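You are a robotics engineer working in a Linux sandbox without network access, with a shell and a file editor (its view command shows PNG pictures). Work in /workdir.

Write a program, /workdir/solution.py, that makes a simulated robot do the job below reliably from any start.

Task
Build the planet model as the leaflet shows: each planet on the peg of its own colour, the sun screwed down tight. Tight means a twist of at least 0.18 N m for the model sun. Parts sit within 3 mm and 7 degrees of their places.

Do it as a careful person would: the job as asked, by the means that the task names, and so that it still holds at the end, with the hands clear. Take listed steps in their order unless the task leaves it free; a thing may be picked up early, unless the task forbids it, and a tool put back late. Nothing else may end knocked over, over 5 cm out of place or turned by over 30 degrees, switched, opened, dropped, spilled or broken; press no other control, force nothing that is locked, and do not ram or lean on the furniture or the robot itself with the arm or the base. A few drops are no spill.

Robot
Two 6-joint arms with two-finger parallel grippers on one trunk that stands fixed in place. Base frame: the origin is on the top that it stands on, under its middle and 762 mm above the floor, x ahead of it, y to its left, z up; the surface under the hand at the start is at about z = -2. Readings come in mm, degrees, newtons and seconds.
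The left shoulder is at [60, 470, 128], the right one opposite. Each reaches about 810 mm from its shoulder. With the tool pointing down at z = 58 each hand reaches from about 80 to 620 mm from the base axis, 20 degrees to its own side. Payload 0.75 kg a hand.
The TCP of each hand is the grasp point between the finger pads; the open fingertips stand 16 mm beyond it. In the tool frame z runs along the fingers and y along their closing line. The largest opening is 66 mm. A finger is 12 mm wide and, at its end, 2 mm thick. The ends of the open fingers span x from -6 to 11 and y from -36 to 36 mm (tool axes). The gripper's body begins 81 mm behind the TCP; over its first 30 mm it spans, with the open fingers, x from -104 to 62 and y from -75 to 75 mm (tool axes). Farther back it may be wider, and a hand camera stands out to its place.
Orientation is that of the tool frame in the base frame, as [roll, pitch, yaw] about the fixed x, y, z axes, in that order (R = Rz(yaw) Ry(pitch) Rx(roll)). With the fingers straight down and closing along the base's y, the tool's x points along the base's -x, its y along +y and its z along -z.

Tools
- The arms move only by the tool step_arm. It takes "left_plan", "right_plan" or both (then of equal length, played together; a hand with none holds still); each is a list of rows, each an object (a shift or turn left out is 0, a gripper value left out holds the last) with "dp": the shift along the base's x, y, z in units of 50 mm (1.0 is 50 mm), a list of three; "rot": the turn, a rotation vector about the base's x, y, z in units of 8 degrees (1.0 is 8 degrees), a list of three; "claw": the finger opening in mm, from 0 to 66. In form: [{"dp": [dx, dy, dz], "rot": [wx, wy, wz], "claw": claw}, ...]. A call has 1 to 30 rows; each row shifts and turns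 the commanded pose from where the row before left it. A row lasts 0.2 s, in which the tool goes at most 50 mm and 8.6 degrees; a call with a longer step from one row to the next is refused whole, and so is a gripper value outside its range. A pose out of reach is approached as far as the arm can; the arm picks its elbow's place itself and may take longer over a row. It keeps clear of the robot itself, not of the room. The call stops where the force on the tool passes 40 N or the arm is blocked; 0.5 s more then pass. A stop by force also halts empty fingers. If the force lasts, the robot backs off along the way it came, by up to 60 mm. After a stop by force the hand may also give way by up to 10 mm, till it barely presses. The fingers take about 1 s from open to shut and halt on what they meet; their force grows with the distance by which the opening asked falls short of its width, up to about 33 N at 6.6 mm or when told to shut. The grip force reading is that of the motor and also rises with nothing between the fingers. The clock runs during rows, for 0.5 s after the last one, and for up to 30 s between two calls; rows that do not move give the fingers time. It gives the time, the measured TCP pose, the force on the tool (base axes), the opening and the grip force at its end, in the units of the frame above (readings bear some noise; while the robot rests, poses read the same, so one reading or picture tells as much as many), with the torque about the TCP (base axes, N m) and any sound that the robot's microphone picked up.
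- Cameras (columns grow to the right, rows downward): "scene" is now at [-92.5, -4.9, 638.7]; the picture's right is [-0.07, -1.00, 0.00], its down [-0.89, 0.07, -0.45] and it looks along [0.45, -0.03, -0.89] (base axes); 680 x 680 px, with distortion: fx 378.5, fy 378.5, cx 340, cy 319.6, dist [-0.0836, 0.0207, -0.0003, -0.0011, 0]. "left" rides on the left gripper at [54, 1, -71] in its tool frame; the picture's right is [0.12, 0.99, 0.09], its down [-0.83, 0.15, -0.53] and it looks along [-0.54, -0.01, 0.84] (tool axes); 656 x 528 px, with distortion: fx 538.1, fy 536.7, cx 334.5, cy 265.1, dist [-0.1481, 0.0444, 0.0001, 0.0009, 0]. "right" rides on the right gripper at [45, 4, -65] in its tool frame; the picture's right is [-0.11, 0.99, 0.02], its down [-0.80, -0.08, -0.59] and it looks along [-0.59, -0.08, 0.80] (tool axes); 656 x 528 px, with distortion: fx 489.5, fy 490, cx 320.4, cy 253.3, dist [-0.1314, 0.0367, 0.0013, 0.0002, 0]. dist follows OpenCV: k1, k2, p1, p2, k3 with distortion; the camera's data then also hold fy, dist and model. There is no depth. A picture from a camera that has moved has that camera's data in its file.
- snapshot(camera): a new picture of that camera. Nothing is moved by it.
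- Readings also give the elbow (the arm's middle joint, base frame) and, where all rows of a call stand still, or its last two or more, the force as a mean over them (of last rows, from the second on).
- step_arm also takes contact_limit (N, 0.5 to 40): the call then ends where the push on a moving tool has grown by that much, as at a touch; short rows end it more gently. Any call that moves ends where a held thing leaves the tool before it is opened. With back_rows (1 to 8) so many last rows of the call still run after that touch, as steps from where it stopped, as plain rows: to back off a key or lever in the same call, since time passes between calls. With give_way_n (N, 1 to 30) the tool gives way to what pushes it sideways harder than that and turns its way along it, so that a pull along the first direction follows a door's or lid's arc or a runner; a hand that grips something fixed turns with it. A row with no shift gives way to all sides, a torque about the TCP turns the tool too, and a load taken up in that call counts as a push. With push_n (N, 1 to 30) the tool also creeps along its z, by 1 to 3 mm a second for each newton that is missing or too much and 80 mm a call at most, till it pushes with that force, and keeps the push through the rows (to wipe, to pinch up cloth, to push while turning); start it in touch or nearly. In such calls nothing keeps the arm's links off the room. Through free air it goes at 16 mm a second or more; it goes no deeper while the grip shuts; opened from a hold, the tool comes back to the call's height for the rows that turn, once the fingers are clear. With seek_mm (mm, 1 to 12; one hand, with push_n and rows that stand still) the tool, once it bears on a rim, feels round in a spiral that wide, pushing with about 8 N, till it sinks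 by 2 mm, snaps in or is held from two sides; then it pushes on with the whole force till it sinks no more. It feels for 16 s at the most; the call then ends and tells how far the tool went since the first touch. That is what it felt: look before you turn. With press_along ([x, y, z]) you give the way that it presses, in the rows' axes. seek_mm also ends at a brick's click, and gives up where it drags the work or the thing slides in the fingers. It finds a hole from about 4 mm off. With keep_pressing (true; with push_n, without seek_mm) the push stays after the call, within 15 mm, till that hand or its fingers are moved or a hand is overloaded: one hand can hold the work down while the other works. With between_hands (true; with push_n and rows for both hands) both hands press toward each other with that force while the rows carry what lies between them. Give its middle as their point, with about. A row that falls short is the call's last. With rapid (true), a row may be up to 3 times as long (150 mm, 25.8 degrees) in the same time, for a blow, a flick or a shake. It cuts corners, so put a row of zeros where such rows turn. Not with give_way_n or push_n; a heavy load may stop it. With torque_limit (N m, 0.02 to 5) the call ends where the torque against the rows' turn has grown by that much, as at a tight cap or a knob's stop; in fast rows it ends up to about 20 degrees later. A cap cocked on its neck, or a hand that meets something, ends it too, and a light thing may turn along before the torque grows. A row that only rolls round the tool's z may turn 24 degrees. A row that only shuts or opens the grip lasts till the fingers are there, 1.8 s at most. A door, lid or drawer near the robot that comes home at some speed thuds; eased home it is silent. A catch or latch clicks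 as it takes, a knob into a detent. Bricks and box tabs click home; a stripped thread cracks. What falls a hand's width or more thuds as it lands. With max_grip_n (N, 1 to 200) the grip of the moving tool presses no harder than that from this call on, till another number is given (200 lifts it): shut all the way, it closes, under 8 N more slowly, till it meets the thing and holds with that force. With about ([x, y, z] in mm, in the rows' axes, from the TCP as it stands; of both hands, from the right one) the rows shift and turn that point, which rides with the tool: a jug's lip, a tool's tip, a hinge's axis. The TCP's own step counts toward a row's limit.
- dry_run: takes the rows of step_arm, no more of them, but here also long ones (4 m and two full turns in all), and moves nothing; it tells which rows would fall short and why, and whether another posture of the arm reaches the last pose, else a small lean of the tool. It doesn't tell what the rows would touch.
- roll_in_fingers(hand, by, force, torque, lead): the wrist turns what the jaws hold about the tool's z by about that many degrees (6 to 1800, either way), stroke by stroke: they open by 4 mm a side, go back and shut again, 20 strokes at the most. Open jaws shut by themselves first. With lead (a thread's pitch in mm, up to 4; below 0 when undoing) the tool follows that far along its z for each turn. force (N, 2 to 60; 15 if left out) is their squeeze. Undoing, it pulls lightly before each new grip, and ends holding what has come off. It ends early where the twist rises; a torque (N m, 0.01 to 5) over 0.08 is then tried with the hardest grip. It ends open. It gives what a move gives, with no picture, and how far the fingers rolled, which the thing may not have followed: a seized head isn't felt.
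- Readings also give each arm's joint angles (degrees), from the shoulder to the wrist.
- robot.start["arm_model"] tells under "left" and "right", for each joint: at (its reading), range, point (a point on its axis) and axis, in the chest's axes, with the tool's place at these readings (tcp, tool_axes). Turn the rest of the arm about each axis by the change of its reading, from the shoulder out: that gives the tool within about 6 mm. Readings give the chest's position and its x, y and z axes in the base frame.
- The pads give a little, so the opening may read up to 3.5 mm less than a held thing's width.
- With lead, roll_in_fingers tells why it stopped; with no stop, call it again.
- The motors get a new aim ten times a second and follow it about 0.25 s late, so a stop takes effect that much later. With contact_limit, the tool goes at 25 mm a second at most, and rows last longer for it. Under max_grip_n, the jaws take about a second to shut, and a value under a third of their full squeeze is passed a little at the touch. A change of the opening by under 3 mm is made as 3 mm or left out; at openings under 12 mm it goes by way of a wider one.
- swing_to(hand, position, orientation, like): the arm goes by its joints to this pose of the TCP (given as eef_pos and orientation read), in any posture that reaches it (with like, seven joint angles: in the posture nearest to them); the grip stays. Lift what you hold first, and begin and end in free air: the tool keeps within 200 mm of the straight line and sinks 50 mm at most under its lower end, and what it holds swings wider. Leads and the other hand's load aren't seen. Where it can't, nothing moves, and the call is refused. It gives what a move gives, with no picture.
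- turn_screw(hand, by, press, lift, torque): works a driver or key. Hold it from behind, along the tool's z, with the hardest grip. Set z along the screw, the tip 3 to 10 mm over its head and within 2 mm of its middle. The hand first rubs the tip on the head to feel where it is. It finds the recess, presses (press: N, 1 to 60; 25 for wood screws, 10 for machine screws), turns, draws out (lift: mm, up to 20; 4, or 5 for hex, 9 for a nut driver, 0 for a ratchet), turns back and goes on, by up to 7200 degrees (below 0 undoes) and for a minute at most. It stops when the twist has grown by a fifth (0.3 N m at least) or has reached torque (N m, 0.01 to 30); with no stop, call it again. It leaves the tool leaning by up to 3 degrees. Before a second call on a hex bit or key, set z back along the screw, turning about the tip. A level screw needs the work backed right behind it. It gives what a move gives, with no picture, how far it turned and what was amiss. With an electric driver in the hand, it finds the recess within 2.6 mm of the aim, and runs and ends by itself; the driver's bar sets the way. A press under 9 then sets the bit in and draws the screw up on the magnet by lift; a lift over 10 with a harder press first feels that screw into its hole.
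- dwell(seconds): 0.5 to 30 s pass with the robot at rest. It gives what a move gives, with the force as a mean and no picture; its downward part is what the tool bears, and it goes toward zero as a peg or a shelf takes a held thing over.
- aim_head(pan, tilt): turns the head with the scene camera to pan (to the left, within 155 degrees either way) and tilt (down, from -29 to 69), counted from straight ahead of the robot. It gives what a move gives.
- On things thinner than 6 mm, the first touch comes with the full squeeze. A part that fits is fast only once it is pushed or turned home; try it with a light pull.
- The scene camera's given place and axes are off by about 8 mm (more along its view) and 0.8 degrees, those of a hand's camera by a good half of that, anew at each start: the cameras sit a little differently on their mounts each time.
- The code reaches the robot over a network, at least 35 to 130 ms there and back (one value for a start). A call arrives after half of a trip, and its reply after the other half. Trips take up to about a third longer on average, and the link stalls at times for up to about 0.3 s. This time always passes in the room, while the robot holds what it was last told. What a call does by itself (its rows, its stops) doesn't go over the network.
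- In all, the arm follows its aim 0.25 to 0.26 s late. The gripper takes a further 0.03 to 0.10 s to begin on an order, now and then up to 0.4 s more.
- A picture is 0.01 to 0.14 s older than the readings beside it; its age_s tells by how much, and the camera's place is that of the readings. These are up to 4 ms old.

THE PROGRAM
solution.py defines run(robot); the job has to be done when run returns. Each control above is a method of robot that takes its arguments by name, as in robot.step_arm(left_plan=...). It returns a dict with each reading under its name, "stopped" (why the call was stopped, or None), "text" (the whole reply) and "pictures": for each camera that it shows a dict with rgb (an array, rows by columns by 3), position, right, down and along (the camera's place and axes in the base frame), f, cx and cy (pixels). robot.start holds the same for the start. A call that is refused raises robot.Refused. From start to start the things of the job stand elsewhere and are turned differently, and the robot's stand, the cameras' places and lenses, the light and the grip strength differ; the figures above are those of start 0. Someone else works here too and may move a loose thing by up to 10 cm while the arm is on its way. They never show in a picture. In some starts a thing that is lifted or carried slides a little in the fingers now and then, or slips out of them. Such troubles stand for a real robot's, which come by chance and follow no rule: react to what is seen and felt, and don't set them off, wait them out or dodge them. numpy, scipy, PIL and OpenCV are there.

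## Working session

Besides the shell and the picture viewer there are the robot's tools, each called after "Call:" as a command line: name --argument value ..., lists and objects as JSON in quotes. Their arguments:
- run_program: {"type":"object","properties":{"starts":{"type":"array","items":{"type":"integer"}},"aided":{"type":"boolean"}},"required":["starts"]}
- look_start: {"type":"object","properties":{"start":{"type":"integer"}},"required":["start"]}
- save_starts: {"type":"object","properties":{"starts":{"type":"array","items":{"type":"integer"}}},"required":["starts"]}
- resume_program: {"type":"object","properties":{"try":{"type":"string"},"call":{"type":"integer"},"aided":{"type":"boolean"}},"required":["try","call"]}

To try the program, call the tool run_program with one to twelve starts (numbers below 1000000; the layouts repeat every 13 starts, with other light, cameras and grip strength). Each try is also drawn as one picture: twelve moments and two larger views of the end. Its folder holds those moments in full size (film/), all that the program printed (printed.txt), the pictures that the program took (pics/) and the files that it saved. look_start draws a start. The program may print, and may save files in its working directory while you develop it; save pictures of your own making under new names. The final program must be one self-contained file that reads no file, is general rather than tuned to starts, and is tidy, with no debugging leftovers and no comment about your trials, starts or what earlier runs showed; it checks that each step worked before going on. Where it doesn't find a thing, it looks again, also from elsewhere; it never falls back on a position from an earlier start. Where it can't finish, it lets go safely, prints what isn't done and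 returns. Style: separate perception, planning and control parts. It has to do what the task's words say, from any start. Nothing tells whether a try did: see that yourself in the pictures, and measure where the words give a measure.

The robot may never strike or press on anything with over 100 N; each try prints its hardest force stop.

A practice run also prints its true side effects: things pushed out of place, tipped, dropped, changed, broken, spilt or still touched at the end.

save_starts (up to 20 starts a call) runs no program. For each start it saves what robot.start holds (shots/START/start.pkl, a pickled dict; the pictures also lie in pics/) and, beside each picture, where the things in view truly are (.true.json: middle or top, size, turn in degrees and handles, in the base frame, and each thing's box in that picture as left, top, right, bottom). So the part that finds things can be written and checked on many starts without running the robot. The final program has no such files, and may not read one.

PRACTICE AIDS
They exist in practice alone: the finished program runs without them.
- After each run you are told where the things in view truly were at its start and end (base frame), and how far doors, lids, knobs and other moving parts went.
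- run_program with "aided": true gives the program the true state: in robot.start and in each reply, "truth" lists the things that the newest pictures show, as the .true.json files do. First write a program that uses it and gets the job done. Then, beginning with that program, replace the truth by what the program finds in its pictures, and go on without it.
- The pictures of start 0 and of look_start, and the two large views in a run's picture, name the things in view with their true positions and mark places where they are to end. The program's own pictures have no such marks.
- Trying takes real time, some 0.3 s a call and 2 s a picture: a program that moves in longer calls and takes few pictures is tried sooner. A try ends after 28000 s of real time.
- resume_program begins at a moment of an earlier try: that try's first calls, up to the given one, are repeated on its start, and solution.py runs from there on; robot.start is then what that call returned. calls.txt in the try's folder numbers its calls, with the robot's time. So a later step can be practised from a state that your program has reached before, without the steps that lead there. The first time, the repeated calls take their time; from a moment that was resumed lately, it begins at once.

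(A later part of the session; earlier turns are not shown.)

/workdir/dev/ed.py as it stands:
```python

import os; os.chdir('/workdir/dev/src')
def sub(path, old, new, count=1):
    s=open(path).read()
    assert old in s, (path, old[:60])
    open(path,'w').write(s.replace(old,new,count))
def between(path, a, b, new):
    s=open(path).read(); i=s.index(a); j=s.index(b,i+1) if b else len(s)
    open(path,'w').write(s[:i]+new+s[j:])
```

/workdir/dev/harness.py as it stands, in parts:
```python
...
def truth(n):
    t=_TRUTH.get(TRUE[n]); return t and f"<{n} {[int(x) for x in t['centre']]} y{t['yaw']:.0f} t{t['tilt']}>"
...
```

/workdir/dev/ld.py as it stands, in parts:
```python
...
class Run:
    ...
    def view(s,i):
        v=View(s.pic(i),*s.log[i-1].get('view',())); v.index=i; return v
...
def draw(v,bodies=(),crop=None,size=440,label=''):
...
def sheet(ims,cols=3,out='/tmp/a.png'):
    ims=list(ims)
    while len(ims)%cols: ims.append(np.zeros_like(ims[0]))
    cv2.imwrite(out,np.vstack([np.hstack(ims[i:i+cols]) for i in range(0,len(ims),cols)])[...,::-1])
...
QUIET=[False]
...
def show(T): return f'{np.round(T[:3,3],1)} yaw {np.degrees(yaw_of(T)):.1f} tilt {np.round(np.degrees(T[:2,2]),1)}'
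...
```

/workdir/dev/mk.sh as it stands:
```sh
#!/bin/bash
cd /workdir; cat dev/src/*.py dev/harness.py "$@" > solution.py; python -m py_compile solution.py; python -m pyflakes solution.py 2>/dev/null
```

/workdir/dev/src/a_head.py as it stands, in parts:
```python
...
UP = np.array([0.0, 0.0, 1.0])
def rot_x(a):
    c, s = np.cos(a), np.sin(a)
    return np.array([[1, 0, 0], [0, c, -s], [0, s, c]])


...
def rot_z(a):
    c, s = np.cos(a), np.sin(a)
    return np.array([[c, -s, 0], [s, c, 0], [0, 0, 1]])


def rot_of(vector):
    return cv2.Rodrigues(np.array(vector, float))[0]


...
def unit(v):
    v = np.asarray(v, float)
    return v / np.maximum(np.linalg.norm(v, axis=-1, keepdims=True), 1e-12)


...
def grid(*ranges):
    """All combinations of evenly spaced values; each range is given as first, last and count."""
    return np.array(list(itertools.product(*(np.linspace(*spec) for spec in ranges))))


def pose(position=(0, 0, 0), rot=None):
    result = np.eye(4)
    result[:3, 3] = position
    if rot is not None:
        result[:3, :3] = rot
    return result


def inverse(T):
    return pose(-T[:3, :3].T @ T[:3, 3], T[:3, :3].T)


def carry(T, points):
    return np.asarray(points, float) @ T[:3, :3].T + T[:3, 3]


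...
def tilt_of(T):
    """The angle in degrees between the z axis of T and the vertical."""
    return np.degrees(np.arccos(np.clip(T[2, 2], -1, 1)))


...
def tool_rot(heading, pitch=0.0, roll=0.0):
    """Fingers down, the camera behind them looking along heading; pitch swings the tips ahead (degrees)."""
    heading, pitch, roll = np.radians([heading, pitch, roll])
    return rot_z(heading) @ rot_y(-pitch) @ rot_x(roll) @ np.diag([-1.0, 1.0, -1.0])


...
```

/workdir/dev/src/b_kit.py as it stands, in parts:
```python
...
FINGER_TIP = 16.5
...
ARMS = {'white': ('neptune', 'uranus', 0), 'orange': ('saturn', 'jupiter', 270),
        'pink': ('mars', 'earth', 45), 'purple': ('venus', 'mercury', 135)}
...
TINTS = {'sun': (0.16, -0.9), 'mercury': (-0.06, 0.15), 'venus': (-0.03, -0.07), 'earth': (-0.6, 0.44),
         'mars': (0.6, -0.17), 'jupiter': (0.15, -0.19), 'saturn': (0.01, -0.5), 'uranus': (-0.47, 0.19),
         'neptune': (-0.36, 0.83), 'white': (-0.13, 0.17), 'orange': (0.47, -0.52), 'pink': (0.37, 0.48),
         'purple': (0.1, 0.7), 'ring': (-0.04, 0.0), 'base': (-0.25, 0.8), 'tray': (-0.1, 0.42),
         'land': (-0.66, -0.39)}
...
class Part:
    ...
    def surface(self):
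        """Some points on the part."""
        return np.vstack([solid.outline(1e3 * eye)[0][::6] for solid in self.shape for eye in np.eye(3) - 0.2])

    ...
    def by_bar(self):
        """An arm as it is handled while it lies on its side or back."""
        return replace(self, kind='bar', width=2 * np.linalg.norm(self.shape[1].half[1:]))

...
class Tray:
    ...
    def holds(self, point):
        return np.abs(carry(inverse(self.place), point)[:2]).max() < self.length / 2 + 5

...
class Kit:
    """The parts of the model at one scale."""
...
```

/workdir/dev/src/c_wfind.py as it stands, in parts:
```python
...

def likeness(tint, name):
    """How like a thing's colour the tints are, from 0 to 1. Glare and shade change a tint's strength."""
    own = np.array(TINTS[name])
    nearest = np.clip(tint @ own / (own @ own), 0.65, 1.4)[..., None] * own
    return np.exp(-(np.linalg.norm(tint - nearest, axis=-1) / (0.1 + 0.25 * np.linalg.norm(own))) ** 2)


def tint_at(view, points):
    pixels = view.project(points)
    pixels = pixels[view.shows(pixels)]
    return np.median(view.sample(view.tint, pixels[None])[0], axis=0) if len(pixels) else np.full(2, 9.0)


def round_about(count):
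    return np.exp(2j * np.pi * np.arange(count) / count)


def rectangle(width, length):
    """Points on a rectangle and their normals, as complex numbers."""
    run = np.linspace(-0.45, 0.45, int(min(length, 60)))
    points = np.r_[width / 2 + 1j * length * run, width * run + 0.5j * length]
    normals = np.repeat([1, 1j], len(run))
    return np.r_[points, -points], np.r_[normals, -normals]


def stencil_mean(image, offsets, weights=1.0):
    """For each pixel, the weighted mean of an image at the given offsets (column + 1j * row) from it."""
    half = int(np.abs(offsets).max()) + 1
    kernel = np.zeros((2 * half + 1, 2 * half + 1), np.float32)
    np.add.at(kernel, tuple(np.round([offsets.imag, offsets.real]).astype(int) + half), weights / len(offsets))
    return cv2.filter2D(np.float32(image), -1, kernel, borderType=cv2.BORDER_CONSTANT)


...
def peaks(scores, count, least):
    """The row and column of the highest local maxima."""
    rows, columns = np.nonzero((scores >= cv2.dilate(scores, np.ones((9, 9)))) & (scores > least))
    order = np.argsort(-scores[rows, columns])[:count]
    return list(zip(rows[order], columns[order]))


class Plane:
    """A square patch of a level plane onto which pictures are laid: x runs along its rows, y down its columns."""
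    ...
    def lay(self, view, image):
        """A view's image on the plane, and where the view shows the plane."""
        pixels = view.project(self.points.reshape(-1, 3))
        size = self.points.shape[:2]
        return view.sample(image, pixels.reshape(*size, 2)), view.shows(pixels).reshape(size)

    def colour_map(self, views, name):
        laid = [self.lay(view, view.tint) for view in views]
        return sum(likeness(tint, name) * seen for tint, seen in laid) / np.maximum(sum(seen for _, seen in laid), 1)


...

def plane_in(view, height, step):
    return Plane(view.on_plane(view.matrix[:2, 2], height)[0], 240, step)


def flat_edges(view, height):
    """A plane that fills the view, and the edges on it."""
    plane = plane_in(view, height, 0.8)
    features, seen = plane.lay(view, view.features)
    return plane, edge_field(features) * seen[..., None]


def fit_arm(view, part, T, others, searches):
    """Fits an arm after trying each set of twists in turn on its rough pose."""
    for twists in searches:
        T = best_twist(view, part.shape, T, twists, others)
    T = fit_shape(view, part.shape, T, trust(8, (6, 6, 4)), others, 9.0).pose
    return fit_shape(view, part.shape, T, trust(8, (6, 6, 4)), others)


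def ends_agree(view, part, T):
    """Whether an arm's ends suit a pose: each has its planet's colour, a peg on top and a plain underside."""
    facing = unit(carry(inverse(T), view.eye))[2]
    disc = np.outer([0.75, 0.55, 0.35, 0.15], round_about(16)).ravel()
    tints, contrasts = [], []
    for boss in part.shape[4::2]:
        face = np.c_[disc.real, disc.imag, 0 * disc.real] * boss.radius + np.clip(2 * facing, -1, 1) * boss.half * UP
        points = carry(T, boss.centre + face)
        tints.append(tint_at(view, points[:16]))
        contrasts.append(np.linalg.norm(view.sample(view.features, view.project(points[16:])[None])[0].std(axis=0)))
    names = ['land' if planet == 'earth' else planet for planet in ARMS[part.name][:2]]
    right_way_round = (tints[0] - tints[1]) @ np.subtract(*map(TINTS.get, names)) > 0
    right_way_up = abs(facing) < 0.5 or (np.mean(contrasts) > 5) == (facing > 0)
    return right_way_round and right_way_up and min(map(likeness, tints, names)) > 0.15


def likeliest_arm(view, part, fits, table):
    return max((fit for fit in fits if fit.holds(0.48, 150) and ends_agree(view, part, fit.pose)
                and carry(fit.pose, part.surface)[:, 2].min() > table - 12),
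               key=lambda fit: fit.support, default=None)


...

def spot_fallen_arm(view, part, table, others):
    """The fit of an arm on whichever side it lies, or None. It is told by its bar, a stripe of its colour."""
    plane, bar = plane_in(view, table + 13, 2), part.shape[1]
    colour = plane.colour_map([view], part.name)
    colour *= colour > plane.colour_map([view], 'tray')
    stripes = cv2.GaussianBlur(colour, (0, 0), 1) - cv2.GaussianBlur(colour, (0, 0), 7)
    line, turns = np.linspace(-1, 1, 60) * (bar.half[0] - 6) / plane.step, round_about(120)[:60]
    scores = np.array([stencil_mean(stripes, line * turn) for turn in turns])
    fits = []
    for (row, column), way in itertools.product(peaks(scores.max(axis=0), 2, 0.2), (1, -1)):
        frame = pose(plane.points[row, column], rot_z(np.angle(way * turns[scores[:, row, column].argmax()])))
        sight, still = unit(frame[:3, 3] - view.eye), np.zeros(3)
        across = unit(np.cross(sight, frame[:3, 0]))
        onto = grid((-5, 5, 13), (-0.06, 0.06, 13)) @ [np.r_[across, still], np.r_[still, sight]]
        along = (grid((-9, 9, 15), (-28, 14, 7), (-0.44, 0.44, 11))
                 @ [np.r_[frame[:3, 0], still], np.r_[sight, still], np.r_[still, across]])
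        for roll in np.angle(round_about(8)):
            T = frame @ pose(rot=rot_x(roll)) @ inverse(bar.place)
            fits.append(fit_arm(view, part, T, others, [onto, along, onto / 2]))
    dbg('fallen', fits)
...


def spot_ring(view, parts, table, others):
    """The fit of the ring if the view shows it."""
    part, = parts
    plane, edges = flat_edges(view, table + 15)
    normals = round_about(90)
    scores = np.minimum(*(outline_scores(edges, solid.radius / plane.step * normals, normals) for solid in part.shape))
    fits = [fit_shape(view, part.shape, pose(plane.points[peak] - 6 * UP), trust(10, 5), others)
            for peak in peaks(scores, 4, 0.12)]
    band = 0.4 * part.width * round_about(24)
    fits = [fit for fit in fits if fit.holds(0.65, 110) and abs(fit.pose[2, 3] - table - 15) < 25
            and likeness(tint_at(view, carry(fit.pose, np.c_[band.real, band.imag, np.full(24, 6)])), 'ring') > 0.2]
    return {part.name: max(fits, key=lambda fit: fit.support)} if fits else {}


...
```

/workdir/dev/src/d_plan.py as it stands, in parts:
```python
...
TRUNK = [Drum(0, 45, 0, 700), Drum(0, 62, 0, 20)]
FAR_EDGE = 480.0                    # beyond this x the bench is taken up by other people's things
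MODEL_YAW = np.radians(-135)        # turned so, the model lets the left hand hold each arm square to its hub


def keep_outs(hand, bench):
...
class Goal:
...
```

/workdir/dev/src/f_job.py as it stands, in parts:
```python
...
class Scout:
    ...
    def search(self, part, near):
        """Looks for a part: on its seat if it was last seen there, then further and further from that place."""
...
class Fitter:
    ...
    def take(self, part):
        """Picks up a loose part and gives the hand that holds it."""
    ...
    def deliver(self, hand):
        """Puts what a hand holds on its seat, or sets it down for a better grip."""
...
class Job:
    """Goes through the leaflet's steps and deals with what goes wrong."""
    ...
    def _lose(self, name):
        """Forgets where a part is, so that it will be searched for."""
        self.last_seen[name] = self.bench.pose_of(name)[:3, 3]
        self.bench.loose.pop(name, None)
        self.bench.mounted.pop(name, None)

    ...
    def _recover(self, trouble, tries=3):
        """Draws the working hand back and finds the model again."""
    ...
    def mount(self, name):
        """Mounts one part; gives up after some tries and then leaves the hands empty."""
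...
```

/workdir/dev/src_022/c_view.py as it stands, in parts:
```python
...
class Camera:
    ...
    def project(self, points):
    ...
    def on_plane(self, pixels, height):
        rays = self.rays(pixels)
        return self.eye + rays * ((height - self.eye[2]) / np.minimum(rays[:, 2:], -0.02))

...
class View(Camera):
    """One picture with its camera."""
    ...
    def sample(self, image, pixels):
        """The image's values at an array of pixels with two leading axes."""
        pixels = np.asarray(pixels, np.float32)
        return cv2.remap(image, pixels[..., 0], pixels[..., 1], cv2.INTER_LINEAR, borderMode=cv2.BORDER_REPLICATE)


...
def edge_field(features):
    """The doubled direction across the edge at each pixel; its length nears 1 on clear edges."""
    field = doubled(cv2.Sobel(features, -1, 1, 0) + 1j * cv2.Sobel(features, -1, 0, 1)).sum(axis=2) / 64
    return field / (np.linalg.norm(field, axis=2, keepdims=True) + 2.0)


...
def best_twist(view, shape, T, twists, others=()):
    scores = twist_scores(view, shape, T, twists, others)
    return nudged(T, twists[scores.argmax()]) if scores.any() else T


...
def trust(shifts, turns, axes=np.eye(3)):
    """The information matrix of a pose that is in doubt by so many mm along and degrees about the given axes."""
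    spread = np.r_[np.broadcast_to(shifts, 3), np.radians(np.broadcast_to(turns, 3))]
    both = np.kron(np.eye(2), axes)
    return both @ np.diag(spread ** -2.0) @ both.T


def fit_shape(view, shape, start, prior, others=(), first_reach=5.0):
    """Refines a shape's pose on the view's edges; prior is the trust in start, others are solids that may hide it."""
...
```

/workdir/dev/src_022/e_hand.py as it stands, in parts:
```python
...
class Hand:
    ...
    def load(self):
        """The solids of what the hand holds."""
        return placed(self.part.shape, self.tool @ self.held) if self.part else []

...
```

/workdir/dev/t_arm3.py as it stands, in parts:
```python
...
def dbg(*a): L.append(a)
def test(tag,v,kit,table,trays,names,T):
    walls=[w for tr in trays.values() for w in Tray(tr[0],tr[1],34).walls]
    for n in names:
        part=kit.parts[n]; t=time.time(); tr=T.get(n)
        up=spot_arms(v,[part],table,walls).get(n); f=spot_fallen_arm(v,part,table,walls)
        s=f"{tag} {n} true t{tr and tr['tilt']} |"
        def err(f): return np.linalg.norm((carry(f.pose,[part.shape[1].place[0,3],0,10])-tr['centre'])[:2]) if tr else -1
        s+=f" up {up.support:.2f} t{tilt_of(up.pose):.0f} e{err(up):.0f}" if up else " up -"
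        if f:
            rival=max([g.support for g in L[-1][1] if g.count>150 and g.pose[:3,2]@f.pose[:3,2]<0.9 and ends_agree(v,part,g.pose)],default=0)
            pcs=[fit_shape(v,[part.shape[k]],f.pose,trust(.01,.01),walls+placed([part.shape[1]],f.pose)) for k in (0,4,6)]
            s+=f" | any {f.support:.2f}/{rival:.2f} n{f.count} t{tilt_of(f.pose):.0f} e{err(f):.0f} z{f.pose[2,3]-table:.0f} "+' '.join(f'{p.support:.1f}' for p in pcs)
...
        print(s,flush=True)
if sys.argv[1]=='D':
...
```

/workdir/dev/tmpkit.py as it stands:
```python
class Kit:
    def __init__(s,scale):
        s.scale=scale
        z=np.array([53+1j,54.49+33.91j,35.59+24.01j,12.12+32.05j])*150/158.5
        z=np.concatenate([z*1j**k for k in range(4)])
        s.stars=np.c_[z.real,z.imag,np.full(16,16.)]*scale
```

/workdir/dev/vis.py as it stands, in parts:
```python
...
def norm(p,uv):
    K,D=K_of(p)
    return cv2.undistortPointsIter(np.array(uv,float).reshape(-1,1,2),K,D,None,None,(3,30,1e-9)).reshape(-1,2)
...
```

```bash
cd /workdir; cat > /tmp/e.py <<'E'
exec(open('/workdir/dev/ed.py').read())
between('c_wfind.py','def spot_fallen_arm','def spot_ring','''def stripes_of(view, part, table):
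    """Level poses along the likeliest stripes that have an arm's colour and end in those of its planets."""
    plane = plane_in(view, table + 13, 2)
    colour, tray, *ends = (plane.colour_map([view], name) for name in (part.name, 'tray', *end_colours(part)))
    colour *= colour > tray
    ridges = cv2.GaussianBlur(colour, (0, 0), 1) - cv2.GaussianBlur(colour, (0, 0), 7)
    far, short = (cv2.dilate(cv2.blur(end, (4, 4)), np.ones((7, 7))) + 0.15 for end in ends)
    turns = round_about(120)
    lines = np.outer(turns, np.linspace(-1, 1, 60)) * part.shape[1].half[0] / plane.step
    scores = np.array([stencil_mean(ridges, line[3:-3]) * stencil_mean(far, line[-1:]) * stencil_mean(short, line[:1])
                       for line in lines])
    return [pose(plane.points[row, column], rot_z(np.angle(turns[scores[:, row, column].argmax()])))
            for row, column in peaks(scores.max(axis=0), 2, 0.03)]


def spot_fallen_arm(view, part, table, others):
    """The fit of an arm on whichever side it lies, or None."""
    fits = []
    for stripe in stripes_of(view, part, table):
        sight, still = unit(stripe[:3, 3] - view.eye), np.zeros(3)
        across = unit(np.cross(sight, stripe[:3, 0]))
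        onto = grid((-5, 5, 13), (-0.06, 0.06, 13)) @ [np.r_[across, still], np.r_[still, sight]]
        along = (grid((-9, 9, 15), (-42, 14, 9), (-0.44, 0.44, 11))
                 @ [np.r_[stripe[:3, 0], still], np.r_[sight, still], np.r_[still, across]])
        for yaw, roll in itertools.product((0, np.pi), np.angle(round_about(8))):
            T = stripe @ pose(rot=rot_z(yaw) @ rot_x(roll)) @ inverse(part.shape[1].place)
            fits.append(fit_arm(view, part, T, others, [onto, along, onto / 2]))
    dbg('fallen', fits)
    return likeliest_arm(view, part, fits, table)


''')
sub('c_wfind.py','''def ends_agree''','''def end_colours(part):
    """The colours of an arm's long and short end."""
    return ['land' if planet == 'earth' else planet for planet in ARMS[part.name][:2]]


def ends_agree''')
sub('c_wfind.py',"""    names = ['land' if planet == 'earth' else planet for planet in ARMS[part.name][:2]]
""","""    names = end_colours(part)
""")
E
python /tmp/e.py
export OMP_NUM_THREADS=1 OPENBLAS_NUM_THREADS=1; python dev/t_arm3.py D "range(0,22)" > /tmp/o1 & (python dev/t_arm3.py D "range(22,39)"; python dev/t_arm3.py 023_start75 022_start75;python dev/t_arm3.py 024_start75 022_start75) > /tmp/o2; wait; cat /tmp/o1 /tmp/o2 > /tmp/o; echo both $(grep -c "up 0.*any" /tmp/o); grep -E "WRONG" /tmp/o; echo; grep "up 0" /tmp/o | grep -v any; echo;  grep "up - | any" /tmp/o
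```

```text
Still running in the background as job /tmp/bash_jobs.1000/e3cc699adf2b (pid 8436).
```

```bash
cat /tmp/bash_jobs.1000/e3cc699adf2b/stdout /tmp/bash_jobs.1000/e3cc699adf2b/stderr
```

```text
both 136
5 orange true t0 | up - | any 0.53/0.41 n327 t85 e295 z44 0.8 0.2 0.6 WRONG

24 white true t0 | up 0.60 t0 e6

2 orange true t0 | up - | any 0.76/0.45 n307 t2 e15 z11 0.8 0.8 0.8
5 orange true t0 | up - | any 0.53/0.41 n327 t85 e295 z44 0.8 0.2 0.6 WRONG
7 orange true t0 | up - | any 0.66/0.34 n339 t1 e23 z12 0.6 0.9 0.8
8 orange true t0 | up - | any 0.76/0.37 n341 t2 e23 z12 0.8 0.9 0.8
15 orange true t0 | up - | any 0.76/0.32 n327 t1 e17 z11 0.8 0.9 0.8
17 orange true t0 | up - | any 0.78/0.37 n299 t1 e17 z11 0.8 0.8 0.8
18 orange true t0 | up - | any 0.66/0.35 n346 t2 e17 z11 0.6 0.9 0.8
33 white true t0 | up - | any 0.58/0.27 n324 t1 e8 z20 0.4 0.9 0.7
33 pink true t138 | up - | any 0.68/0.19 n275 t141 e8 z17 0.8 0.9 0.7
34 orange true t0 | up - | any 0.57/0.29 n336 t0 e9 z30 0.3 0.8 0.6
34 pink true t180 | up - | any 0.68/0.17 n291 t179 e8 z55 0.7 0.8 0.9
18 white true t0 | up - | any 0.65/0.45 n337 t2 e18 z-2 0.7 0.7 0.8
20 white true t90 | up - | any 0.58/0.46 n327 t91 e15 z10 0.7 0.4 0.6
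22 white true t90 | up - | any 0.64/0.55 n315 t91 e16 z10 0.7 0.4 0.6
24 white true t90 | up - | any 0.69/0.53 n323 t91 e16 z10 0.8 0.7 0.5
26 white true t90 | up - | any 0.66/0.56 n326 t91 e16 z10 0.8 0.4 0.7
```

```bash
cd /workdir; cat > /tmp/e.py <<'E'
exec(open('/workdir/dev/ed.py').read())
between('c_wfind.py','def plane_in','def spot_ring','''def plane_in(view, height, step):
    """A level plane that fills the view."""
    return Plane(view.on_plane(view.matrix[:2, 2], height)[0], 240, step)


def end_colours(part):
    """The colours of an arm's long and short end."""
    return ['land' if planet == 'earth' else planet for planet in ARMS[part.name][:2]]


def stripes_of(view, part, table):
    """Level poses along the likeliest stripes that have an arm's colour and end in those of its planets."""
    plane = plane_in(view, table + 13, 2)
    colour, tray, *ends = (plane.colour_map([view], name) for name in (part.name, 'tray', *end_colours(part)))
    colour *= (colour > 0.7 * tray) & (plane.points[..., 0] < FAR_EDGE)
    ridges = cv2.GaussianBlur(colour, (0, 0), 1) - cv2.GaussianBlur(colour, (0, 0), 7)
    far, short = (cv2.dilate(cv2.blur(end, (4, 4)), np.ones((7, 7))) + 0.15 for end in ends)
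    turns = round_about(120)
    lines = np.outer(turns, np.linspace(-1, 1, 60)) * part.shape[1].half[0] / plane.step
    scores = np.array([stencil_mean(ridges, line[3:-3]) * stencil_mean(far, line[-1:]) * stencil_mean(short, line[:1])
                       for line in lines])
    return [pose(plane.points[row, column], rot_z(np.angle(turns[scores[:, row, column].argmax()])))
            for row, column in peaks(scores.max(axis=0), 2, 0.03)]


def fit_arm(view, part, T, others):
    """Fits an arm whose bar lies about on the right line of the picture; its distance and slope are searched."""
    sight, still = unit(T[:3, 3] - view.eye), np.zeros(3)
    across = unit(np.cross(sight, T[:3, 0]))
    onto_line = grid((-5, 5, 13), (-0.06, 0.06, 13)) @ [np.r_[across, still], np.r_[still, sight]]
    along_line = (grid((-9, 9, 15), (-42, 14, 9), (-0.44, 0.44, 11))
                  @ [np.r_[T[:3, 0], still], np.r_[sight, still], np.r_[still, across]])
    for twists in (onto_line, along_line, onto_line / 2):
        T = best_twist(view, part.shape, T, twists, others)
    T = fit_shape(view, part.shape, T, trust(8, 6), others, 9.0).pose
    return fit_shape(view, part.shape, T, trust(8, 6), others)


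def ends_agree(view, part, T):
    """Whether an arm's ends suit a pose: each has its planet's colour, a peg on top and a plain underside."""
    facing = unit(carry(inverse(T), view.eye))[2]
    disc = np.outer([0.75, 0.55, 0.35, 0.15], round_about(16)).ravel()
    tints, contrasts = [], []
    for boss in part.shape[4::2]:
        face = np.c_[disc.real, disc.imag, 0 * disc.real] * boss.radius + np.clip(2 * facing, -1, 1) * boss.half * UP
        points = carry(T, boss.centre + face)
        tints.append(tint_at(view, points[:16]))
        contrasts.append(np.linalg.norm(view.sample(view.features, view.project(points[16:])[None])[0].std(axis=0)))
    right_way_round = np.subtract(*tints) @ np.subtract(*map(TINTS.get, end_colours(part))) > 0
    right_way_up = abs(facing) < 0.5 or (np.mean(contrasts) > 5) == (facing > 0)
    return right_way_round and right_way_up and min(map(likeness, tints, end_colours(part))) > 0.15


def spot_arms(view, parts, table, others):
    """The fits of those of the orbit arms that the view shows whole, on whichever side they lie."""
    found = {}
    for part in parts:
        best = 0.48
        for roll, yaw, stripe in itertools.product(np.angle(round_about(8)), (0, np.pi), stripes_of(view, part, table)):
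            start = stripe @ pose(rot=rot_z(yaw) @ rot_x(roll)) @ inverse(part.shape[1].place)
            fit = fit_arm(view, part, start, others)
            sunk = carry(fit.pose, part.surface)[:, 2].min() < table - 12
            if fit.holds(best, 150) and not sunk and ends_agree(view, part, fit.pose):
                found[part.name], best = fit, fit.support
                if best > 0.62 and tilt_of(fit.pose) < 10:
                    break
    return found


''')
sub('c_wfind.py','''    plane, edges = flat_edges(view, table + 15)
''','''    plane = plane_in(view, table + 15, 0.8)
    features, seen = plane.lay(view, view.features)
    edges = edge_field(features) * seen[..., None]
''')
sub('d_plan.py','''FAR_EDGE = 480.0                    # beyond this x the bench is taken up by other people's things
''','')
sub('c_wfind.py','''def likeness(tint''','''FAR_EDGE = 480.0            # beyond this x the bench is taken up by other people's things


def likeness(tint''')
E
python /tmp/e.py; grep -n "def likeness" -B5 dev/src/c_*.py | head
python - <<'E'
s=open('/workdir/dev/t_arm3.py').read()
i=s.index("        up=spot_arms"); j=s.index("        print(s,flush")
s=s[:i]+'''        f=spot_arms(v,[part],table,walls).get(n)
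        s=f"{tag} {n} true t{tr and tr['tilt']} {time.time()-t:.1f}s"
        def err(f): return np.linalg.norm((carry(f.pose,[part.shape[1].place[0,3],0,10])-tr['centre'])[:2]) if tr else -1
        if f:
            s+=f" | any {f.support:.2f} n{f.count} t{tilt_of(f.pose):.0f} e{err(f):.0f} z{f.pose[2,3]-table:.0f} "
            if tr and (err(f)>32 or abs(tilt_of(f.pose)-tr['tilt'])>15): s+=' WRONG'
'''+s[j:]
open('/workdir/dev/t_arm3.py','w').write(s)
E
cp /tmp/o /tmp/o_prev
export OMP_NUM_THREADS=1 OPENBLAS_NUM_THREADS=1; python dev/t_arm3.py D "range(0,22)" > /tmp/o1 & (python dev/t_arm3.py D "range(22,39)"; python dev/t_arm3.py 023_start75 022_start75;python dev/t_arm3.py 024_start75 022_start75) > /tmp/o2; wait; cat /tmp/o1 /tmp/o2 > /tmp/o; grep -c any /tmp/o /tmp/o_prev; grep WRONG /tmp/o; paste /tmp/o /tmp/o_prev | awk -F'\t' '($1 ~ /any/) != ($2 ~ /any|up 0/)'
```

```text
dev/src/c_wfind.py-2-# ---- Finding things whose place is not known -----------------------------------------
dev/src/c_wfind.py-3-
dev/src/c_wfind.py-4-FAR_EDGE = 480.0            # beyond this x the bench is taken up by other people's things
dev/src/c_wfind.py-5-
dev/src/c_wfind.py-6-
dev/src/c_wfind.py:7:def likeness(tint, name):
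/tmp/o:143
/tmp/o_prev:152
5 orange true t0 5.6s | any 0.53 n328 t85 e295 z45  WRONG
16 orange true t0 5.6s | any 0.51 n305 t83 e43 z2  WRONG
30 orange true t0 5.2s | any 0.54 n304 t92 e329 z39  WRONG
1 purple true t0 6.3s	1 purple true t0 | up 0.70 t1 e16 | any 0.70/0.26 n322 t1 e16 z12 0.8 0.7 0.6
2 purple true t0 6.1s	2 purple true t0 | up 0.61 t1 e15 | any 0.61/0.38 n321 t1 e15 z11 0.7 0.7 0.3
3 purple true t0 5.7s	3 purple true t0 | up 0.66 t1 e15 | any 0.66/0.22 n322 t1 e15 z11 0.8 0.7 0.4
6 purple true t0 6.2s	6 purple true t0 | up 0.72 t1 e10 | any 0.71/0.30 n325 t1 e10 z11 0.7 0.8 0.6
7 purple true t0 6.0s	7 purple true t0 | up 0.71 t2 e25 | any 0.70/0.23 n324 t2 e25 z13 0.8 0.7 0.6
8 purple true t0 6.0s	8 purple true t0 | up 0.64 t1 e26 | any 0.65/0.21 n321 t1 e26 z12 0.8 0.6 0.3
9 purple true t0 6.0s	9 purple true t0 | up 0.65 t1 e25 | any 0.66/0.26 n321 t1 e25 z13 0.7 0.6 0.4
10 purple true t0 6.1s	10 purple true t0 | up 0.68 t1 e25 | any 0.70/0.14 n315 t1 e25 z13 0.8 0.7 0.8
12 white true t0 5.4s	12 white true t0 | up 0.69 t0 e2 | any 0.69/0.36 n298 t1 e2 z12 0.9 0.7 0.9
16 orange true t0 5.6s | any 0.51 n305 t83 e43 z2  WRONG	16 orange true t0 | up -
16 purple true t0 6.2s	16 purple true t0 | up 0.72 t1 e18 | any 0.72/0.43 n322 t1 e18 z10 0.8 0.6 0.7
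30 orange true t0 5.2s | any 0.54 n304 t92 e329 z39  WRONG	30 orange true t0 | up -
31 purple true t0 6.2s	31 purple true t0 | up 0.64 t2 e2 | any 0.64/0.29 n318 t2 e2 z10 0.7 0.5 0.7
38 purple true t0 6.0s	38 purple true t0 | up 0.73 t1 e14 | any 0.73/0.32 n321 t1 e14 z12 0.7 0.8 0.5
```

```bash
cd /workdir; cat > /tmp/v.py <<'E'
exec(open('/workdir/dev/ld.py').read())
D=pickle.load(open('/tmp/armviews.pkl','rb'))
ims=[]
for k,n in ((5,'orange'),(16,'orange'),(30,'orange'),(1,'purple'),(6,'purple'),(12,'white')):
    d=D[k]; v=View(d['pic'],*d['view']); part=Kit(d['scale']).parts[n]
    walls=[w for tr in d['trays'].values() for w in Tray(tr[0],tr[1],34).walls]
    f=spot_arms(v,[part],d['table'],walls).get(n)
    st=stripes_of(v,part,d['table'])
    print(k,n,[show(s) for s in st],d['old'].get(n))
    ims.append(draw(v,[(part.shape,f.pose)] if f else [(part.shape,s@inverse(part.shape[1].place)) for s in st],size=500))
sheet(ims)
E
python /tmp/v.py
```

```text
5 orange ['[352.8 153.3   6.6] yaw -9.0 tilt [0. 0.]', '[358.8 207.3   6.6] yaw -6.0 tilt [0. 0.]'] None
16 orange ['[356.1 162.5  11.6] yaw 0.0 tilt [0. 0.]', '[322.1 220.5  11.6] yaw 0.0 tilt [0. 0.]'] None
30 orange ['[335.8 224.2   7.9] yaw 0.0 tilt [0. 0.]', '[367.8 226.2   7.9] yaw -177.0 tilt [0. 0.]'] None
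1 purple ['[363.2 295.8   6.9] yaw -177.0 tilt [0. 0.]', '[351.2 295.8   6.9] yaw 0.0 tilt [0. 0.]'] (array([ 405.2,  191.2,    5.5,    0.8,    0. , -105.3]), 0.7)
6 purple ['[228.  347.7  12.4] yaw 12.0 tilt [0. 0.]', '[250.  351.7  12.4] yaw 12.0 tilt [0. 0.]'] (array([354.3, 279.1,  10. ,   0.8,  -0.6, -83.1]), 0.71)
12 white ['[472.5 164.4   9. ] yaw 90.0 tilt [0. 0.]', '[474.5 126.4   9. ] yaw 90.0 tilt [0. 0.]'] (array([229.9, 179.8,   7.7,  -0.4,  -0.2,  83.6]), 0.71)
```

View /tmp/a.png

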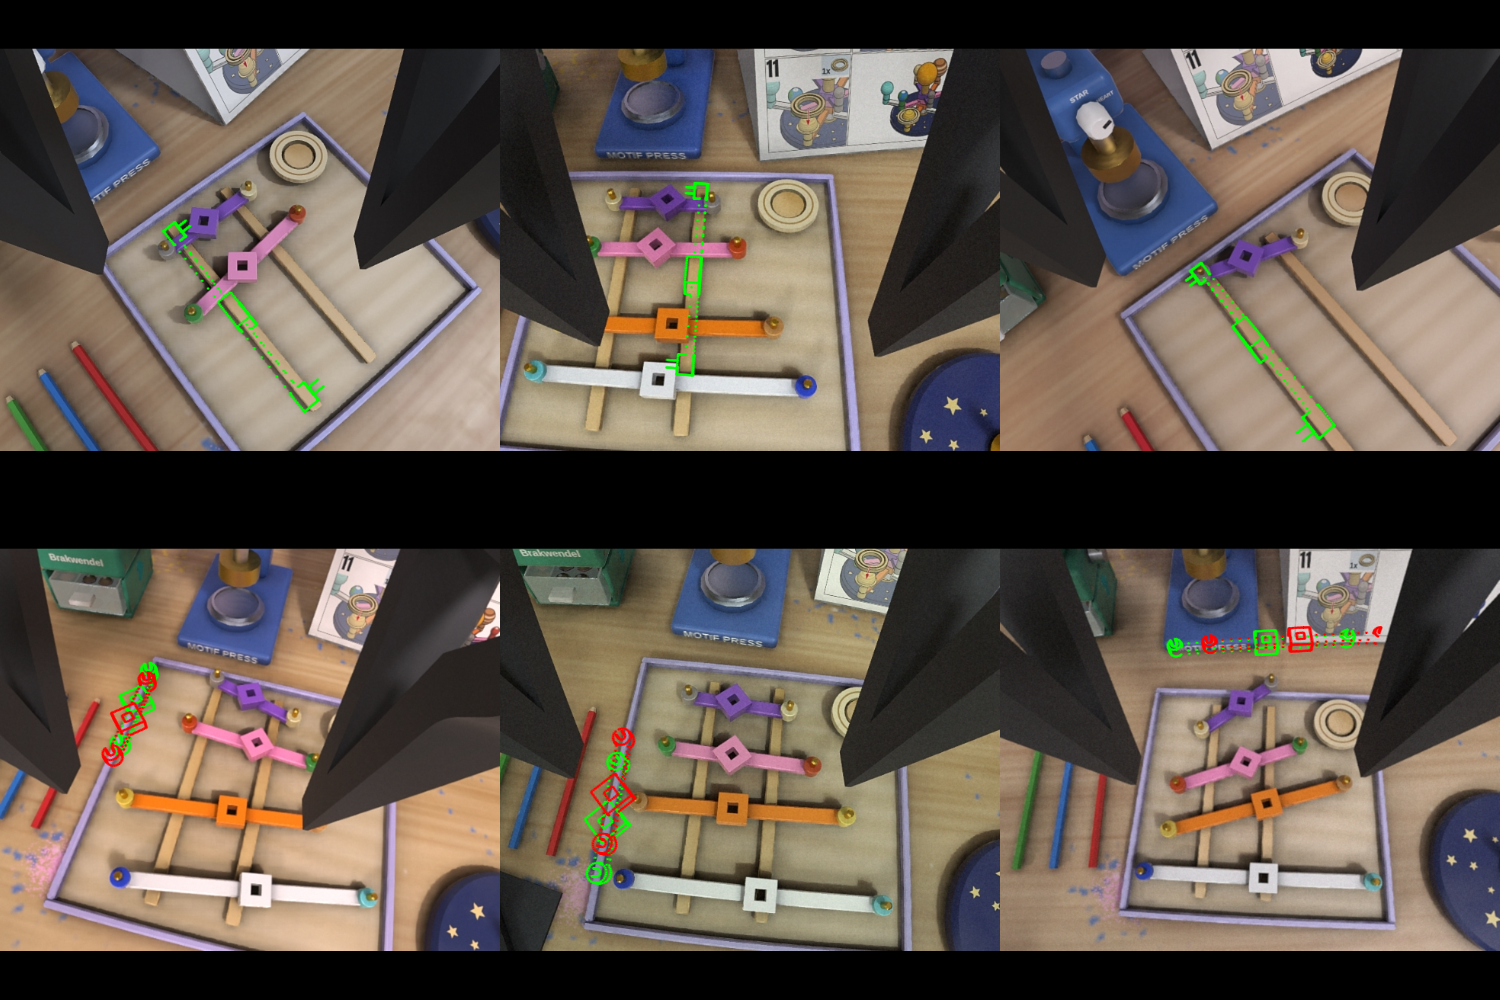

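```bash
cd /workdir; cat > /tmp/e.py <<'E'
exec(open('/workdir/dev/ed.py').read())
between('c_wfind.py','    colour *= (colour > 0.7','def fit_arm','''    colour *= colour / (colour + tray + 0.2)
    ridges = cv2.GaussianBlur(colour, (0, 0), 1) - cv2.GaussianBlur(colour, (0, 0), 7)
    far, short = (cv2.dilate(cv2.blur(end, (4, 4)), np.ones((7, 7))) + 0.15 for end in ends)

    def score(turn):
        end = np.array([turn * part.shape[1].half[0] / plane.step])
        beyond = np.maximum(*(stencil_mean(ridges, side * (end + 14 * turn / plane.step)) for side in (-1, 1)))
        stripe = stencil_mean(ridges, np.linspace(-0.9, 0.9, 54) * end) - np.maximum(beyond, 0) * 0.8
        return stripe * stencil_mean(far, end) * stencil_mean(short, -end) * (plane.points[..., 0] < FAR_EDGE)

    turns = round_about(120)
    scores = np.array([score(turn) for turn in turns])
    return [pose(plane.points[row, column], rot_z(np.angle(turns[scores[:, row, column].argmax()])))
            for row, column in peaks(scores.max(axis=0), 3, 0.02)]


''')
between('c_wfind.py','def ends_agree','    facing =','''def colours_agree(view, part, T):
    """Whether an arm looks as its pose says: the colours of bar and ends, pegs on top and a plain underside."""
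''')
sub('c_wfind.py','''    return right_way_round and right_way_up and min(map(likeness, tints, end_colours(part))) > 0.15
''','''    bar = tint_at(view, carry(T @ part.shape[1].place, np.outer(np.linspace(-0.8, 0.8, 30), part.shape[1].half)))
    dbg('BAR', part.name, likeness(bar, part.name))
    return (right_way_round and right_way_up and likeness(bar, part.name) > 0.35
            and min(map(likeness, tints, end_colours(part))) > 0.15)
''')
sub('c_wfind.py','and ends_agree(','and colours_agree(')
E
python /tmp/e.py; sed -i 's/ z{f.pose\[2,3\]-table:.0f} "/ z{f.pose[2,3]-table:.0f} "; colours_agree(v,part,f.pose); s+=f"bar {L[-1][2]:.2f}"/' dev/t_arm3.py
export OMP_NUM_THREADS=1 OPENBLAS_NUM_THREADS=1; python dev/t_arm3.py D "range(0,25)" > /tmp/o1 & (python dev/t_arm3.py D "range(25,39)"; python dev/t_arm3.py 023_start75 022_start75;python dev/t_arm3.py 024_start75 022_start75) > /tmp/o2; wait; cat /tmp/o1 /tmp/o2 > /tmp/o; grep -c any /tmp/o /tmp/o_prev; grep WRONG /tmp/o; paste /tmp/o /tmp/o_prev | awk -F'\t' '($1 ~ /any/) != ($2 ~ /any|up 0/)'; for n in white orange pink purple; do echo $n $(grep "$n.*bar" /tmp/o | sed 's/.*bar //' | sort -n | head -6); done
```

```text
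/tmp/o:132
/tmp/o_prev:152
7 white true t0 7.9s | any 0.50 n326 t90 e31 z-0 bar 0.96 WRONG
2 orange true t0 8.3s	2 orange true t0 | up - | any 0.76/0.45 n307 t2 e15 z11 0.8 0.8 0.8
3 orange true t0 8.0s	3 orange true t0 | up 0.67 t1 e15 | any 0.67/0.33 n327 t0 e15 z11 0.7 0.8 0.6
5 orange true t0 8.2s	5 orange true t0 | up - | any 0.53/0.41 n327 t85 e295 z44 0.8 0.2 0.6 WRONG
7 orange true t0 8.2s	7 orange true t0 | up - | any 0.66/0.34 n339 t1 e23 z12 0.6 0.9 0.8
8 white true t0 8.5s	8 white true t0 | up 0.73 t1 e23 | any 0.73/0.34 n350 t1 e23 z12 0.8 0.7 0.9
8 orange true t0 8.4s	8 orange true t0 | up - | any 0.76/0.37 n341 t2 e23 z12 0.8 0.9 0.8
9 orange true t0 8.8s	9 orange true t0 | up 0.63 t2 e23 | any 0.63/0.25 n347 t2 e23 z13 0.6 0.9 0.7
11 orange true t0 8.6s	11 orange true t0 | up 0.65 t0 e23 | any 0.65/0.24 n336 t0 e23 z13 0.7 0.7 0.5
15 orange true t0 7.1s	15 orange true t0 | up - | any 0.76/0.32 n327 t1 e17 z11 0.8 0.9 0.8
17 orange true t0 6.9s	17 orange true t0 | up - | any 0.78/0.37 n299 t1 e17 z11 0.8 0.8 0.8
18 orange true t0 6.9s	18 orange true t0 | up - | any 0.66/0.35 n346 t2 e17 z11 0.6 0.9 0.8
19 orange true t0 7.2s	19 orange true t0 | up 0.71 t1 e18 | any 0.70/0.28 n346 t1 e18 z11 0.7 0.9 0.7
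22 white true t0 7.8s	22 white true t0 | up 0.70 t0 e22 | any 0.72/0.44 n332 t0 e22 z12 0.9 0.7 0.9
22 orange true t0 7.5s	22 orange true t0 | up 0.69 t2 e24 | any 0.69/0.26 n350 t2 e24 z12 0.8 0.9 0.8
24 white true t0 7.3s	24 white true t0 | up 0.60 t0 e6
32 orange true t0 8.2s	32 orange true t0 | up 0.73 t2 e7 | any 0.74/0.39 n347 t2 e7 z9 0.7 0.8 0.9
34 orange true t0 9.0s	34 orange true t0 | up - | any 0.57/0.29 n336 t0 e9 z30 0.3 0.8 0.6
35 white true t0 8.0s	35 white true t0 | up 0.70 t1 e3 | any 0.71/0.34 n337 t1 e3 z12 0.8 0.7 0.9
36 white true t0 8.4s	36 white true t0 | up 0.67 t1 e6 | any 0.67/0.54 n348 t1 e6 z11 0.7 0.7 0.9
37 white true t0 7.1s	37 white true t0 | up 0.73 t2 e22 | any 0.73/0.30 n347 t2 e22 z12 0.8 0.9 0.8
22 white true t90 7.3s	22 white true t90 | up - | any 0.64/0.55 n315 t91 e16 z10 0.7 0.4 0.6
white 0.94 0.94 0.95 0.95 0.95 0.95
orange 0.36 0.58 0.70 0.72 0.72 0.72
pink 0.90 0.92 0.95 0.97 0.98 0.98
purple 0.57 0.57 0.58 0.59 0.62 0.62
```

```bash
cd /workdir; cat > /tmp/v.py <<'E'
exec(open('/workdir/dev/ld.py').read())
QUIET[0]=True
D=pickle.load(open('/tmp/armviews.pkl','rb'))
from collections import defaultdict
S=defaultdict(list)
last={}
for k,d in enumerate(D):
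    v=View(d['pic'],*d['view']); kit=Kit(d['scale'])
    for n,(tw,s) in d['old'].items():
        part=kit.parts[n]; T=pose(tw[:3],rot_of(tw[3:]/57))
        t=tint_at(v, carry(T @ part.shape[1].place, np.outer(np.linspace(-0.8, 0.8, 30), part.shape[1].half)))
        st=stripes_of(v,part,d['table']); c=(T@part.shape[1].place)[:2,3]
        rank=[i for i,s in enumerate(st) if np.linalg.norm(s[:2,3]-c)<12]
        S[n].append((k,*t,rank[0] if rank else -1, min(np.linalg.norm(s[:2,3]-c) for s in st)))
    tr=Tray(*d['trays']['left'][:2],34); rim=rectangle(tr.width,tr.length)[0]
    S['tray'].append((k,*tint_at(v,carry(tr.place,np.c_[rim.real,rim.imag,np.full(len(rim),11)])),0,0))
for n,a in S.items():
    print(n,' '.join(f'{k}:({x:.2f},{y:.2f})r{r}d{e:.0f}' for k,x,y,r,e in a))
E
python /tmp/v.py
```

```text
white 0:(-0.15,0.19)r0d2 1:(-0.15,0.22)r0d2 2:(-0.14,0.22)r0d3 4:(-0.15,0.19)r0d5 6:(-0.13,0.20)r0d6 7:(-0.11,0.19)r0d7 12:(-0.13,0.17)r0d3 13:(-0.11,0.19)r0d7 14:(-0.15,0.17)r0d5 15:(-0.12,0.22)r0d7 16:(-0.12,0.21)r0d6 20:(-0.11,0.20)r0d4 21:(-0.12,0.15)r0d6 22:(-0.15,0.22)r-1d194 23:(-0.13,0.21)r1d4 24:(-0.16,0.22)r-1d17 25:(-0.14,0.22)r0d7 26:(-0.10,0.19)r0d4 27:(-0.14,0.16)r0d3 28:(-0.14,0.16)r0d6 31:(-0.11,0.20)r0d7 32:(-0.17,0.20)r0d7 35:(-0.12,0.18)r0d12 36:(-0.13,0.25)r-1d15 37:(-0.12,0.18)r-1d59 38:(-0.12,0.20)r0d5
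orange 0:(0.56,-0.65)r0d2 3:(0.45,-1.05)r0d5 4:(0.36,-0.65)r0d3 6:(0.38,-0.65)r0d5 9:(0.45,-1.08)r0d6 11:(0.42,-1.00)r0d4 12:(0.41,-0.76)r0d4 13:(0.48,-0.50)r0d1 14:(0.43,-0.71)r0d4 19:(0.45,-1.04)r0d7 20:(0.40,-0.61)r0d4 21:(0.39,-0.63)r0d3 22:(0.45,-0.92)r0d6 23:(0.48,-0.58)r0d2 24:(0.50,-0.45)r0d1 25:(0.39,-0.85)r0d7 26:(0.38,-0.58)r0d3 27:(0.47,-0.61)r0d2 31:(0.47,-0.67)r0d3 32:(0.46,-0.96)r0d6 35:(0.53,-0.72)r0d2 36:(0.43,-0.61)r0d2 37:(0.42,-0.52)r0d1 38:(0.44,-0.72)r0d4
pink 0:(0.41,0.56)r0d2 1:(0.35,0.49)r0d1 4:(0.28,0.42)r0d1 5:(0.29,0.40)r0d2 6:(0.31,0.42)r0d1 7:(0.41,0.44)r0d2 11:(0.37,0.54)r0d1 12:(0.33,0.41)r0d1 13:(0.37,0.50)r0d1 14:(0.33,0.44)r0d2 15:(0.39,0.48)r0d1 16:(0.41,0.48)r0d1 17:(0.38,0.49)r0d1 18:(0.38,0.49)r0d1 19:(0.39,0.49)r0d2 20:(0.31,0.42)r0d1 21:(0.31,0.38)r0d1 22:(0.37,0.50)r0d1 23:(0.37,0.52)r0d1 24:(0.35,0.57)r0d2 25:(0.32,0.46)r0d1 26:(0.32,0.40)r0d2 27:(0.35,0.48)r0d1 31:(0.37,0.47)r0d1 32:(0.37,0.50)r0d2 33:(0.24,0.44)r0d2 34:(0.33,0.45)r-1d30 35:(0.41,0.52)r0d1 36:(0.33,0.51)r0d1 37:(0.32,0.43)r0d1 38:(0.36,0.46)r0d1
purple 0:(0.27,1.01)r0d5 1:(0.31,0.99)r0d4 4:(0.21,0.85)r0d2 6:(0.24,0.86)r0d3 7:(0.34,0.95)r0d3 8:(0.34,1.00)r0d5 10:(0.31,0.95)r0d4 12:(0.25,0.86)r0d3 13:(0.24,0.89)r0d2 14:(0.24,0.89)r0d3 15:(0.34,1.02)r0d5 16:(0.35,0.99)r0d4 17:(0.31,1.02)r0d4 18:(0.32,1.02)r0d3 19:(0.32,1.00)r0d4 20:(0.25,0.85)r0d4 21:(0.25,0.81)r0d4 22:(0.29,1.00)r0d2 23:(0.25,0.94)r0d5 24:(0.21,0.95)r0d1 25:(0.26,0.94)r0d2 26:(0.24,0.81)r0d2 27:(0.22,0.89)r0d2 29:(0.24,0.88)r0d3 30:(0.24,0.88)r0d3 31:(0.29,0.93)r0d3 32:(0.28,1.00)r0d5 35:(0.28,0.95)r0d3 36:(0.24,0.93)r0d4 37:(0.22,0.83)r0d2 38:(0.28,0.90)r0d3
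tray 0:(-0.08,0.36)r0d0 1:(-0.05,0.35)r0d0 2:(-0.03,0.39)r0d0 3:(-0.06,0.37)r0d0 4:(-0.09,0.34)r0d0 5:(-0.07,0.26)r0d0 6:(-0.06,0.37)r0d0 7:(-0.03,0.26)r0d0 8:(-0.07,0.41)r0d0 9:(-0.04,0.27)r0d0 10:(-0.04,0.07)r0d0 11:(-0.08,0.48)r0d0 12:(-0.07,0.33)r0d0 13:(-0.04,0.40)r0d0 14:(-0.09,0.34)r0d0 15:(-0.05,0.28)r0d0 16:(-0.03,0.39)r0d0 17:(-0.07,0.43)r0d0 18:(-0.06,0.09)r0d0 19:(-0.06,0.23)r0d0 20:(-0.05,0.37)r0d0 21:(-0.07,0.32)r0d0 22:(-0.09,0.41)r0d0 23:(-0.09,0.41)r0d0 24:(-0.11,0.43)r0d0 25:(-0.07,0.41)r0d0 26:(-0.03,0.37)r0d0 27:(-0.07,0.30)r0d0 28:(-0.07,0.25)r0d0 29:(-0.02,0.06)r0d0 30:(-0.02,0.05)r0d0 31:(-0.04,0.39)r0d0 32:(-0.12,0.42)r0d0 33:(-0.09,0.33)r0d0 34:(-0.10,0.39)r0d0 35:(-0.09,0.37)r0d0 36:(-0.09,0.45)r0d0 37:(-0.08,0.36)r0d0 38:(-0.07,0.39)r0d0
```

```bash
cd /workdir; cat > /tmp/e.py <<'E'
exec(open('/workdir/dev/ed.py').read())
sub('b_kit.py',"'white': (-0.13, 0.17), 'orange': (0.47, -0.52), 'pink': (0.37, 0.48)","'white': (-0.13, 0.2), 'orange': (0.43, -0.74), 'pink': (0.35, 0.46)")
sub('b_kit.py',"'purple': (0.1, 0.7)","'purple': (0.25, 0.88)")
sub('c_wfind.py',"colour, tray, *ends = (plane.colour_map([view], name) for name in (part.name, 'tray', *end_colours(part)))","colour, *ends = (plane.colour_map([view], name) for name in (part.name, *end_colours(part)))")
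sub('c_wfind.py',"    colour *= colour / (colour + tray + 0.2)\n","")
sub('c_wfind.py',"cv2.GaussianBlur(colour, (0, 0), 1) - cv2.GaussianBlur(colour, (0, 0), 7)","cv2.GaussianBlur(colour ** 2, (0, 0), 1) - cv2.GaussianBlur(colour ** 2, (0, 0), 7)")
sub('c_wfind.py',"np.maximum(beyond, 0) * 0.8","np.maximum(beyond, 0) / 2")
sub('c_wfind.py',"grid((-9, 9, 15), (-42","grid((-12, 12, 19), (-42")
sub('c_wfind.py',"        best = 0.48\n","        best = 0.5\n")
E
python /tmp/e.py
export OMP_NUM_THREADS=1 OPENBLAS_NUM_THREADS=1; python dev/t_arm3.py D "range(0,25)" > /tmp/o1 & (python dev/t_arm3.py D "range(25,39)"; python dev/t_arm3.py 023_start75 022_start75;python dev/t_arm3.py 024_start75 022_start75) > /tmp/o2; wait; cat /tmp/o1 /tmp/o2 > /tmp/o; grep -c any /tmp/o /tmp/o_prev; grep WRONG /tmp/o; paste /tmp/o /tmp/o_prev | awk -F'\t' '($1 ~ /any/) != ($2 ~ /any|up 0/)'; for n in white orange pink purple; do echo $n $(grep "$n.*bar" /tmp/o | sed 's/.*bar //' | sort -n | head -6); done
```

```text
/tmp/o:152
/tmp/o_prev:152
5 orange true t0 1.6s	5 orange true t0 | up - | any 0.53/0.41 n327 t85 e295 z44 0.8 0.2 0.6 WRONG
white 0.96 0.96 0.96 0.97 0.97 0.98
orange 0.50 0.64 0.68 0.69 0.72 0.75
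pink 0.90 0.93 0.94 0.97 0.98 0.98
purple 0.95 0.96 0.96 0.96 0.97 0.97
```

```bash
cd /workdir; sed -i "/dbg('BAR'/d" dev/src/c_wfind.py
cat > dev/x_flip.py <<'E'

_bar_grips=bar_grips; _rest=resting_places; _tilt=tilt_of
def _diag_grips(part, at):
    for askew in (-48,-44,44,48):
        for x in (28,):
            for heading in (0,180):
                for pitch in (0,15):
                    rot = rot_x(np.radians(askew)) @ tool_rot(heading, pitch)
                    yield (48-abs(askew))/4, at @ pose([x,0,3] - rot @ [3.5, 0, FINGER_TIP - 4.5], rot)
def _lay(j,name,spot,roll,first):
    global bar_grips,resting_places
    b=j.bench; part=b.kit.parts[name]
    def rest(hand,part,bench):
        return [Goal(pose([*spot,b.table-np.min(part.surface@rot_x(np.radians(r))[2])],rot_x(np.radians(r))),False,0) for r in (roll,-roll)]
    resting_places=rest
    if first: bar_grips=_diag_grips
    try:
        dbg('LAY',name,roll)
        j.fitter.deliver(j.fitter.take(part.by_bar()))
    except Trouble as t:
        if name in b.loose: j._lose(name)
        j._recover(t)
        if j.crew.holder: j.fitter.deliver(j.crew.holder)
        else: j.scout.search(part,j.last_seen[name])
    finally: resting_places=_rest; bar_grips=_bar_grips
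def _build(j):
    for name,spot,rolls in PLAN:
        for k,roll in enumerate(rolls):
            if k==0 or 50<tilt_of(j.bench.loose[name])<110: _lay(j,name,spot,roll,k==0)
        dbg('LIES',truth(name))
        j.mount(name)
Job.build=_build
E
echo "PLAN=[('white',(100,220),(90,135)),('orange',(360,20),(90,)),('pink',(360,20),(90,138)),('purple',(270,210),(90,138))]" > /tmp/p.py; dev/mk.sh dev/x_flip.py /tmp/p.py
```

```text
(no output)
```

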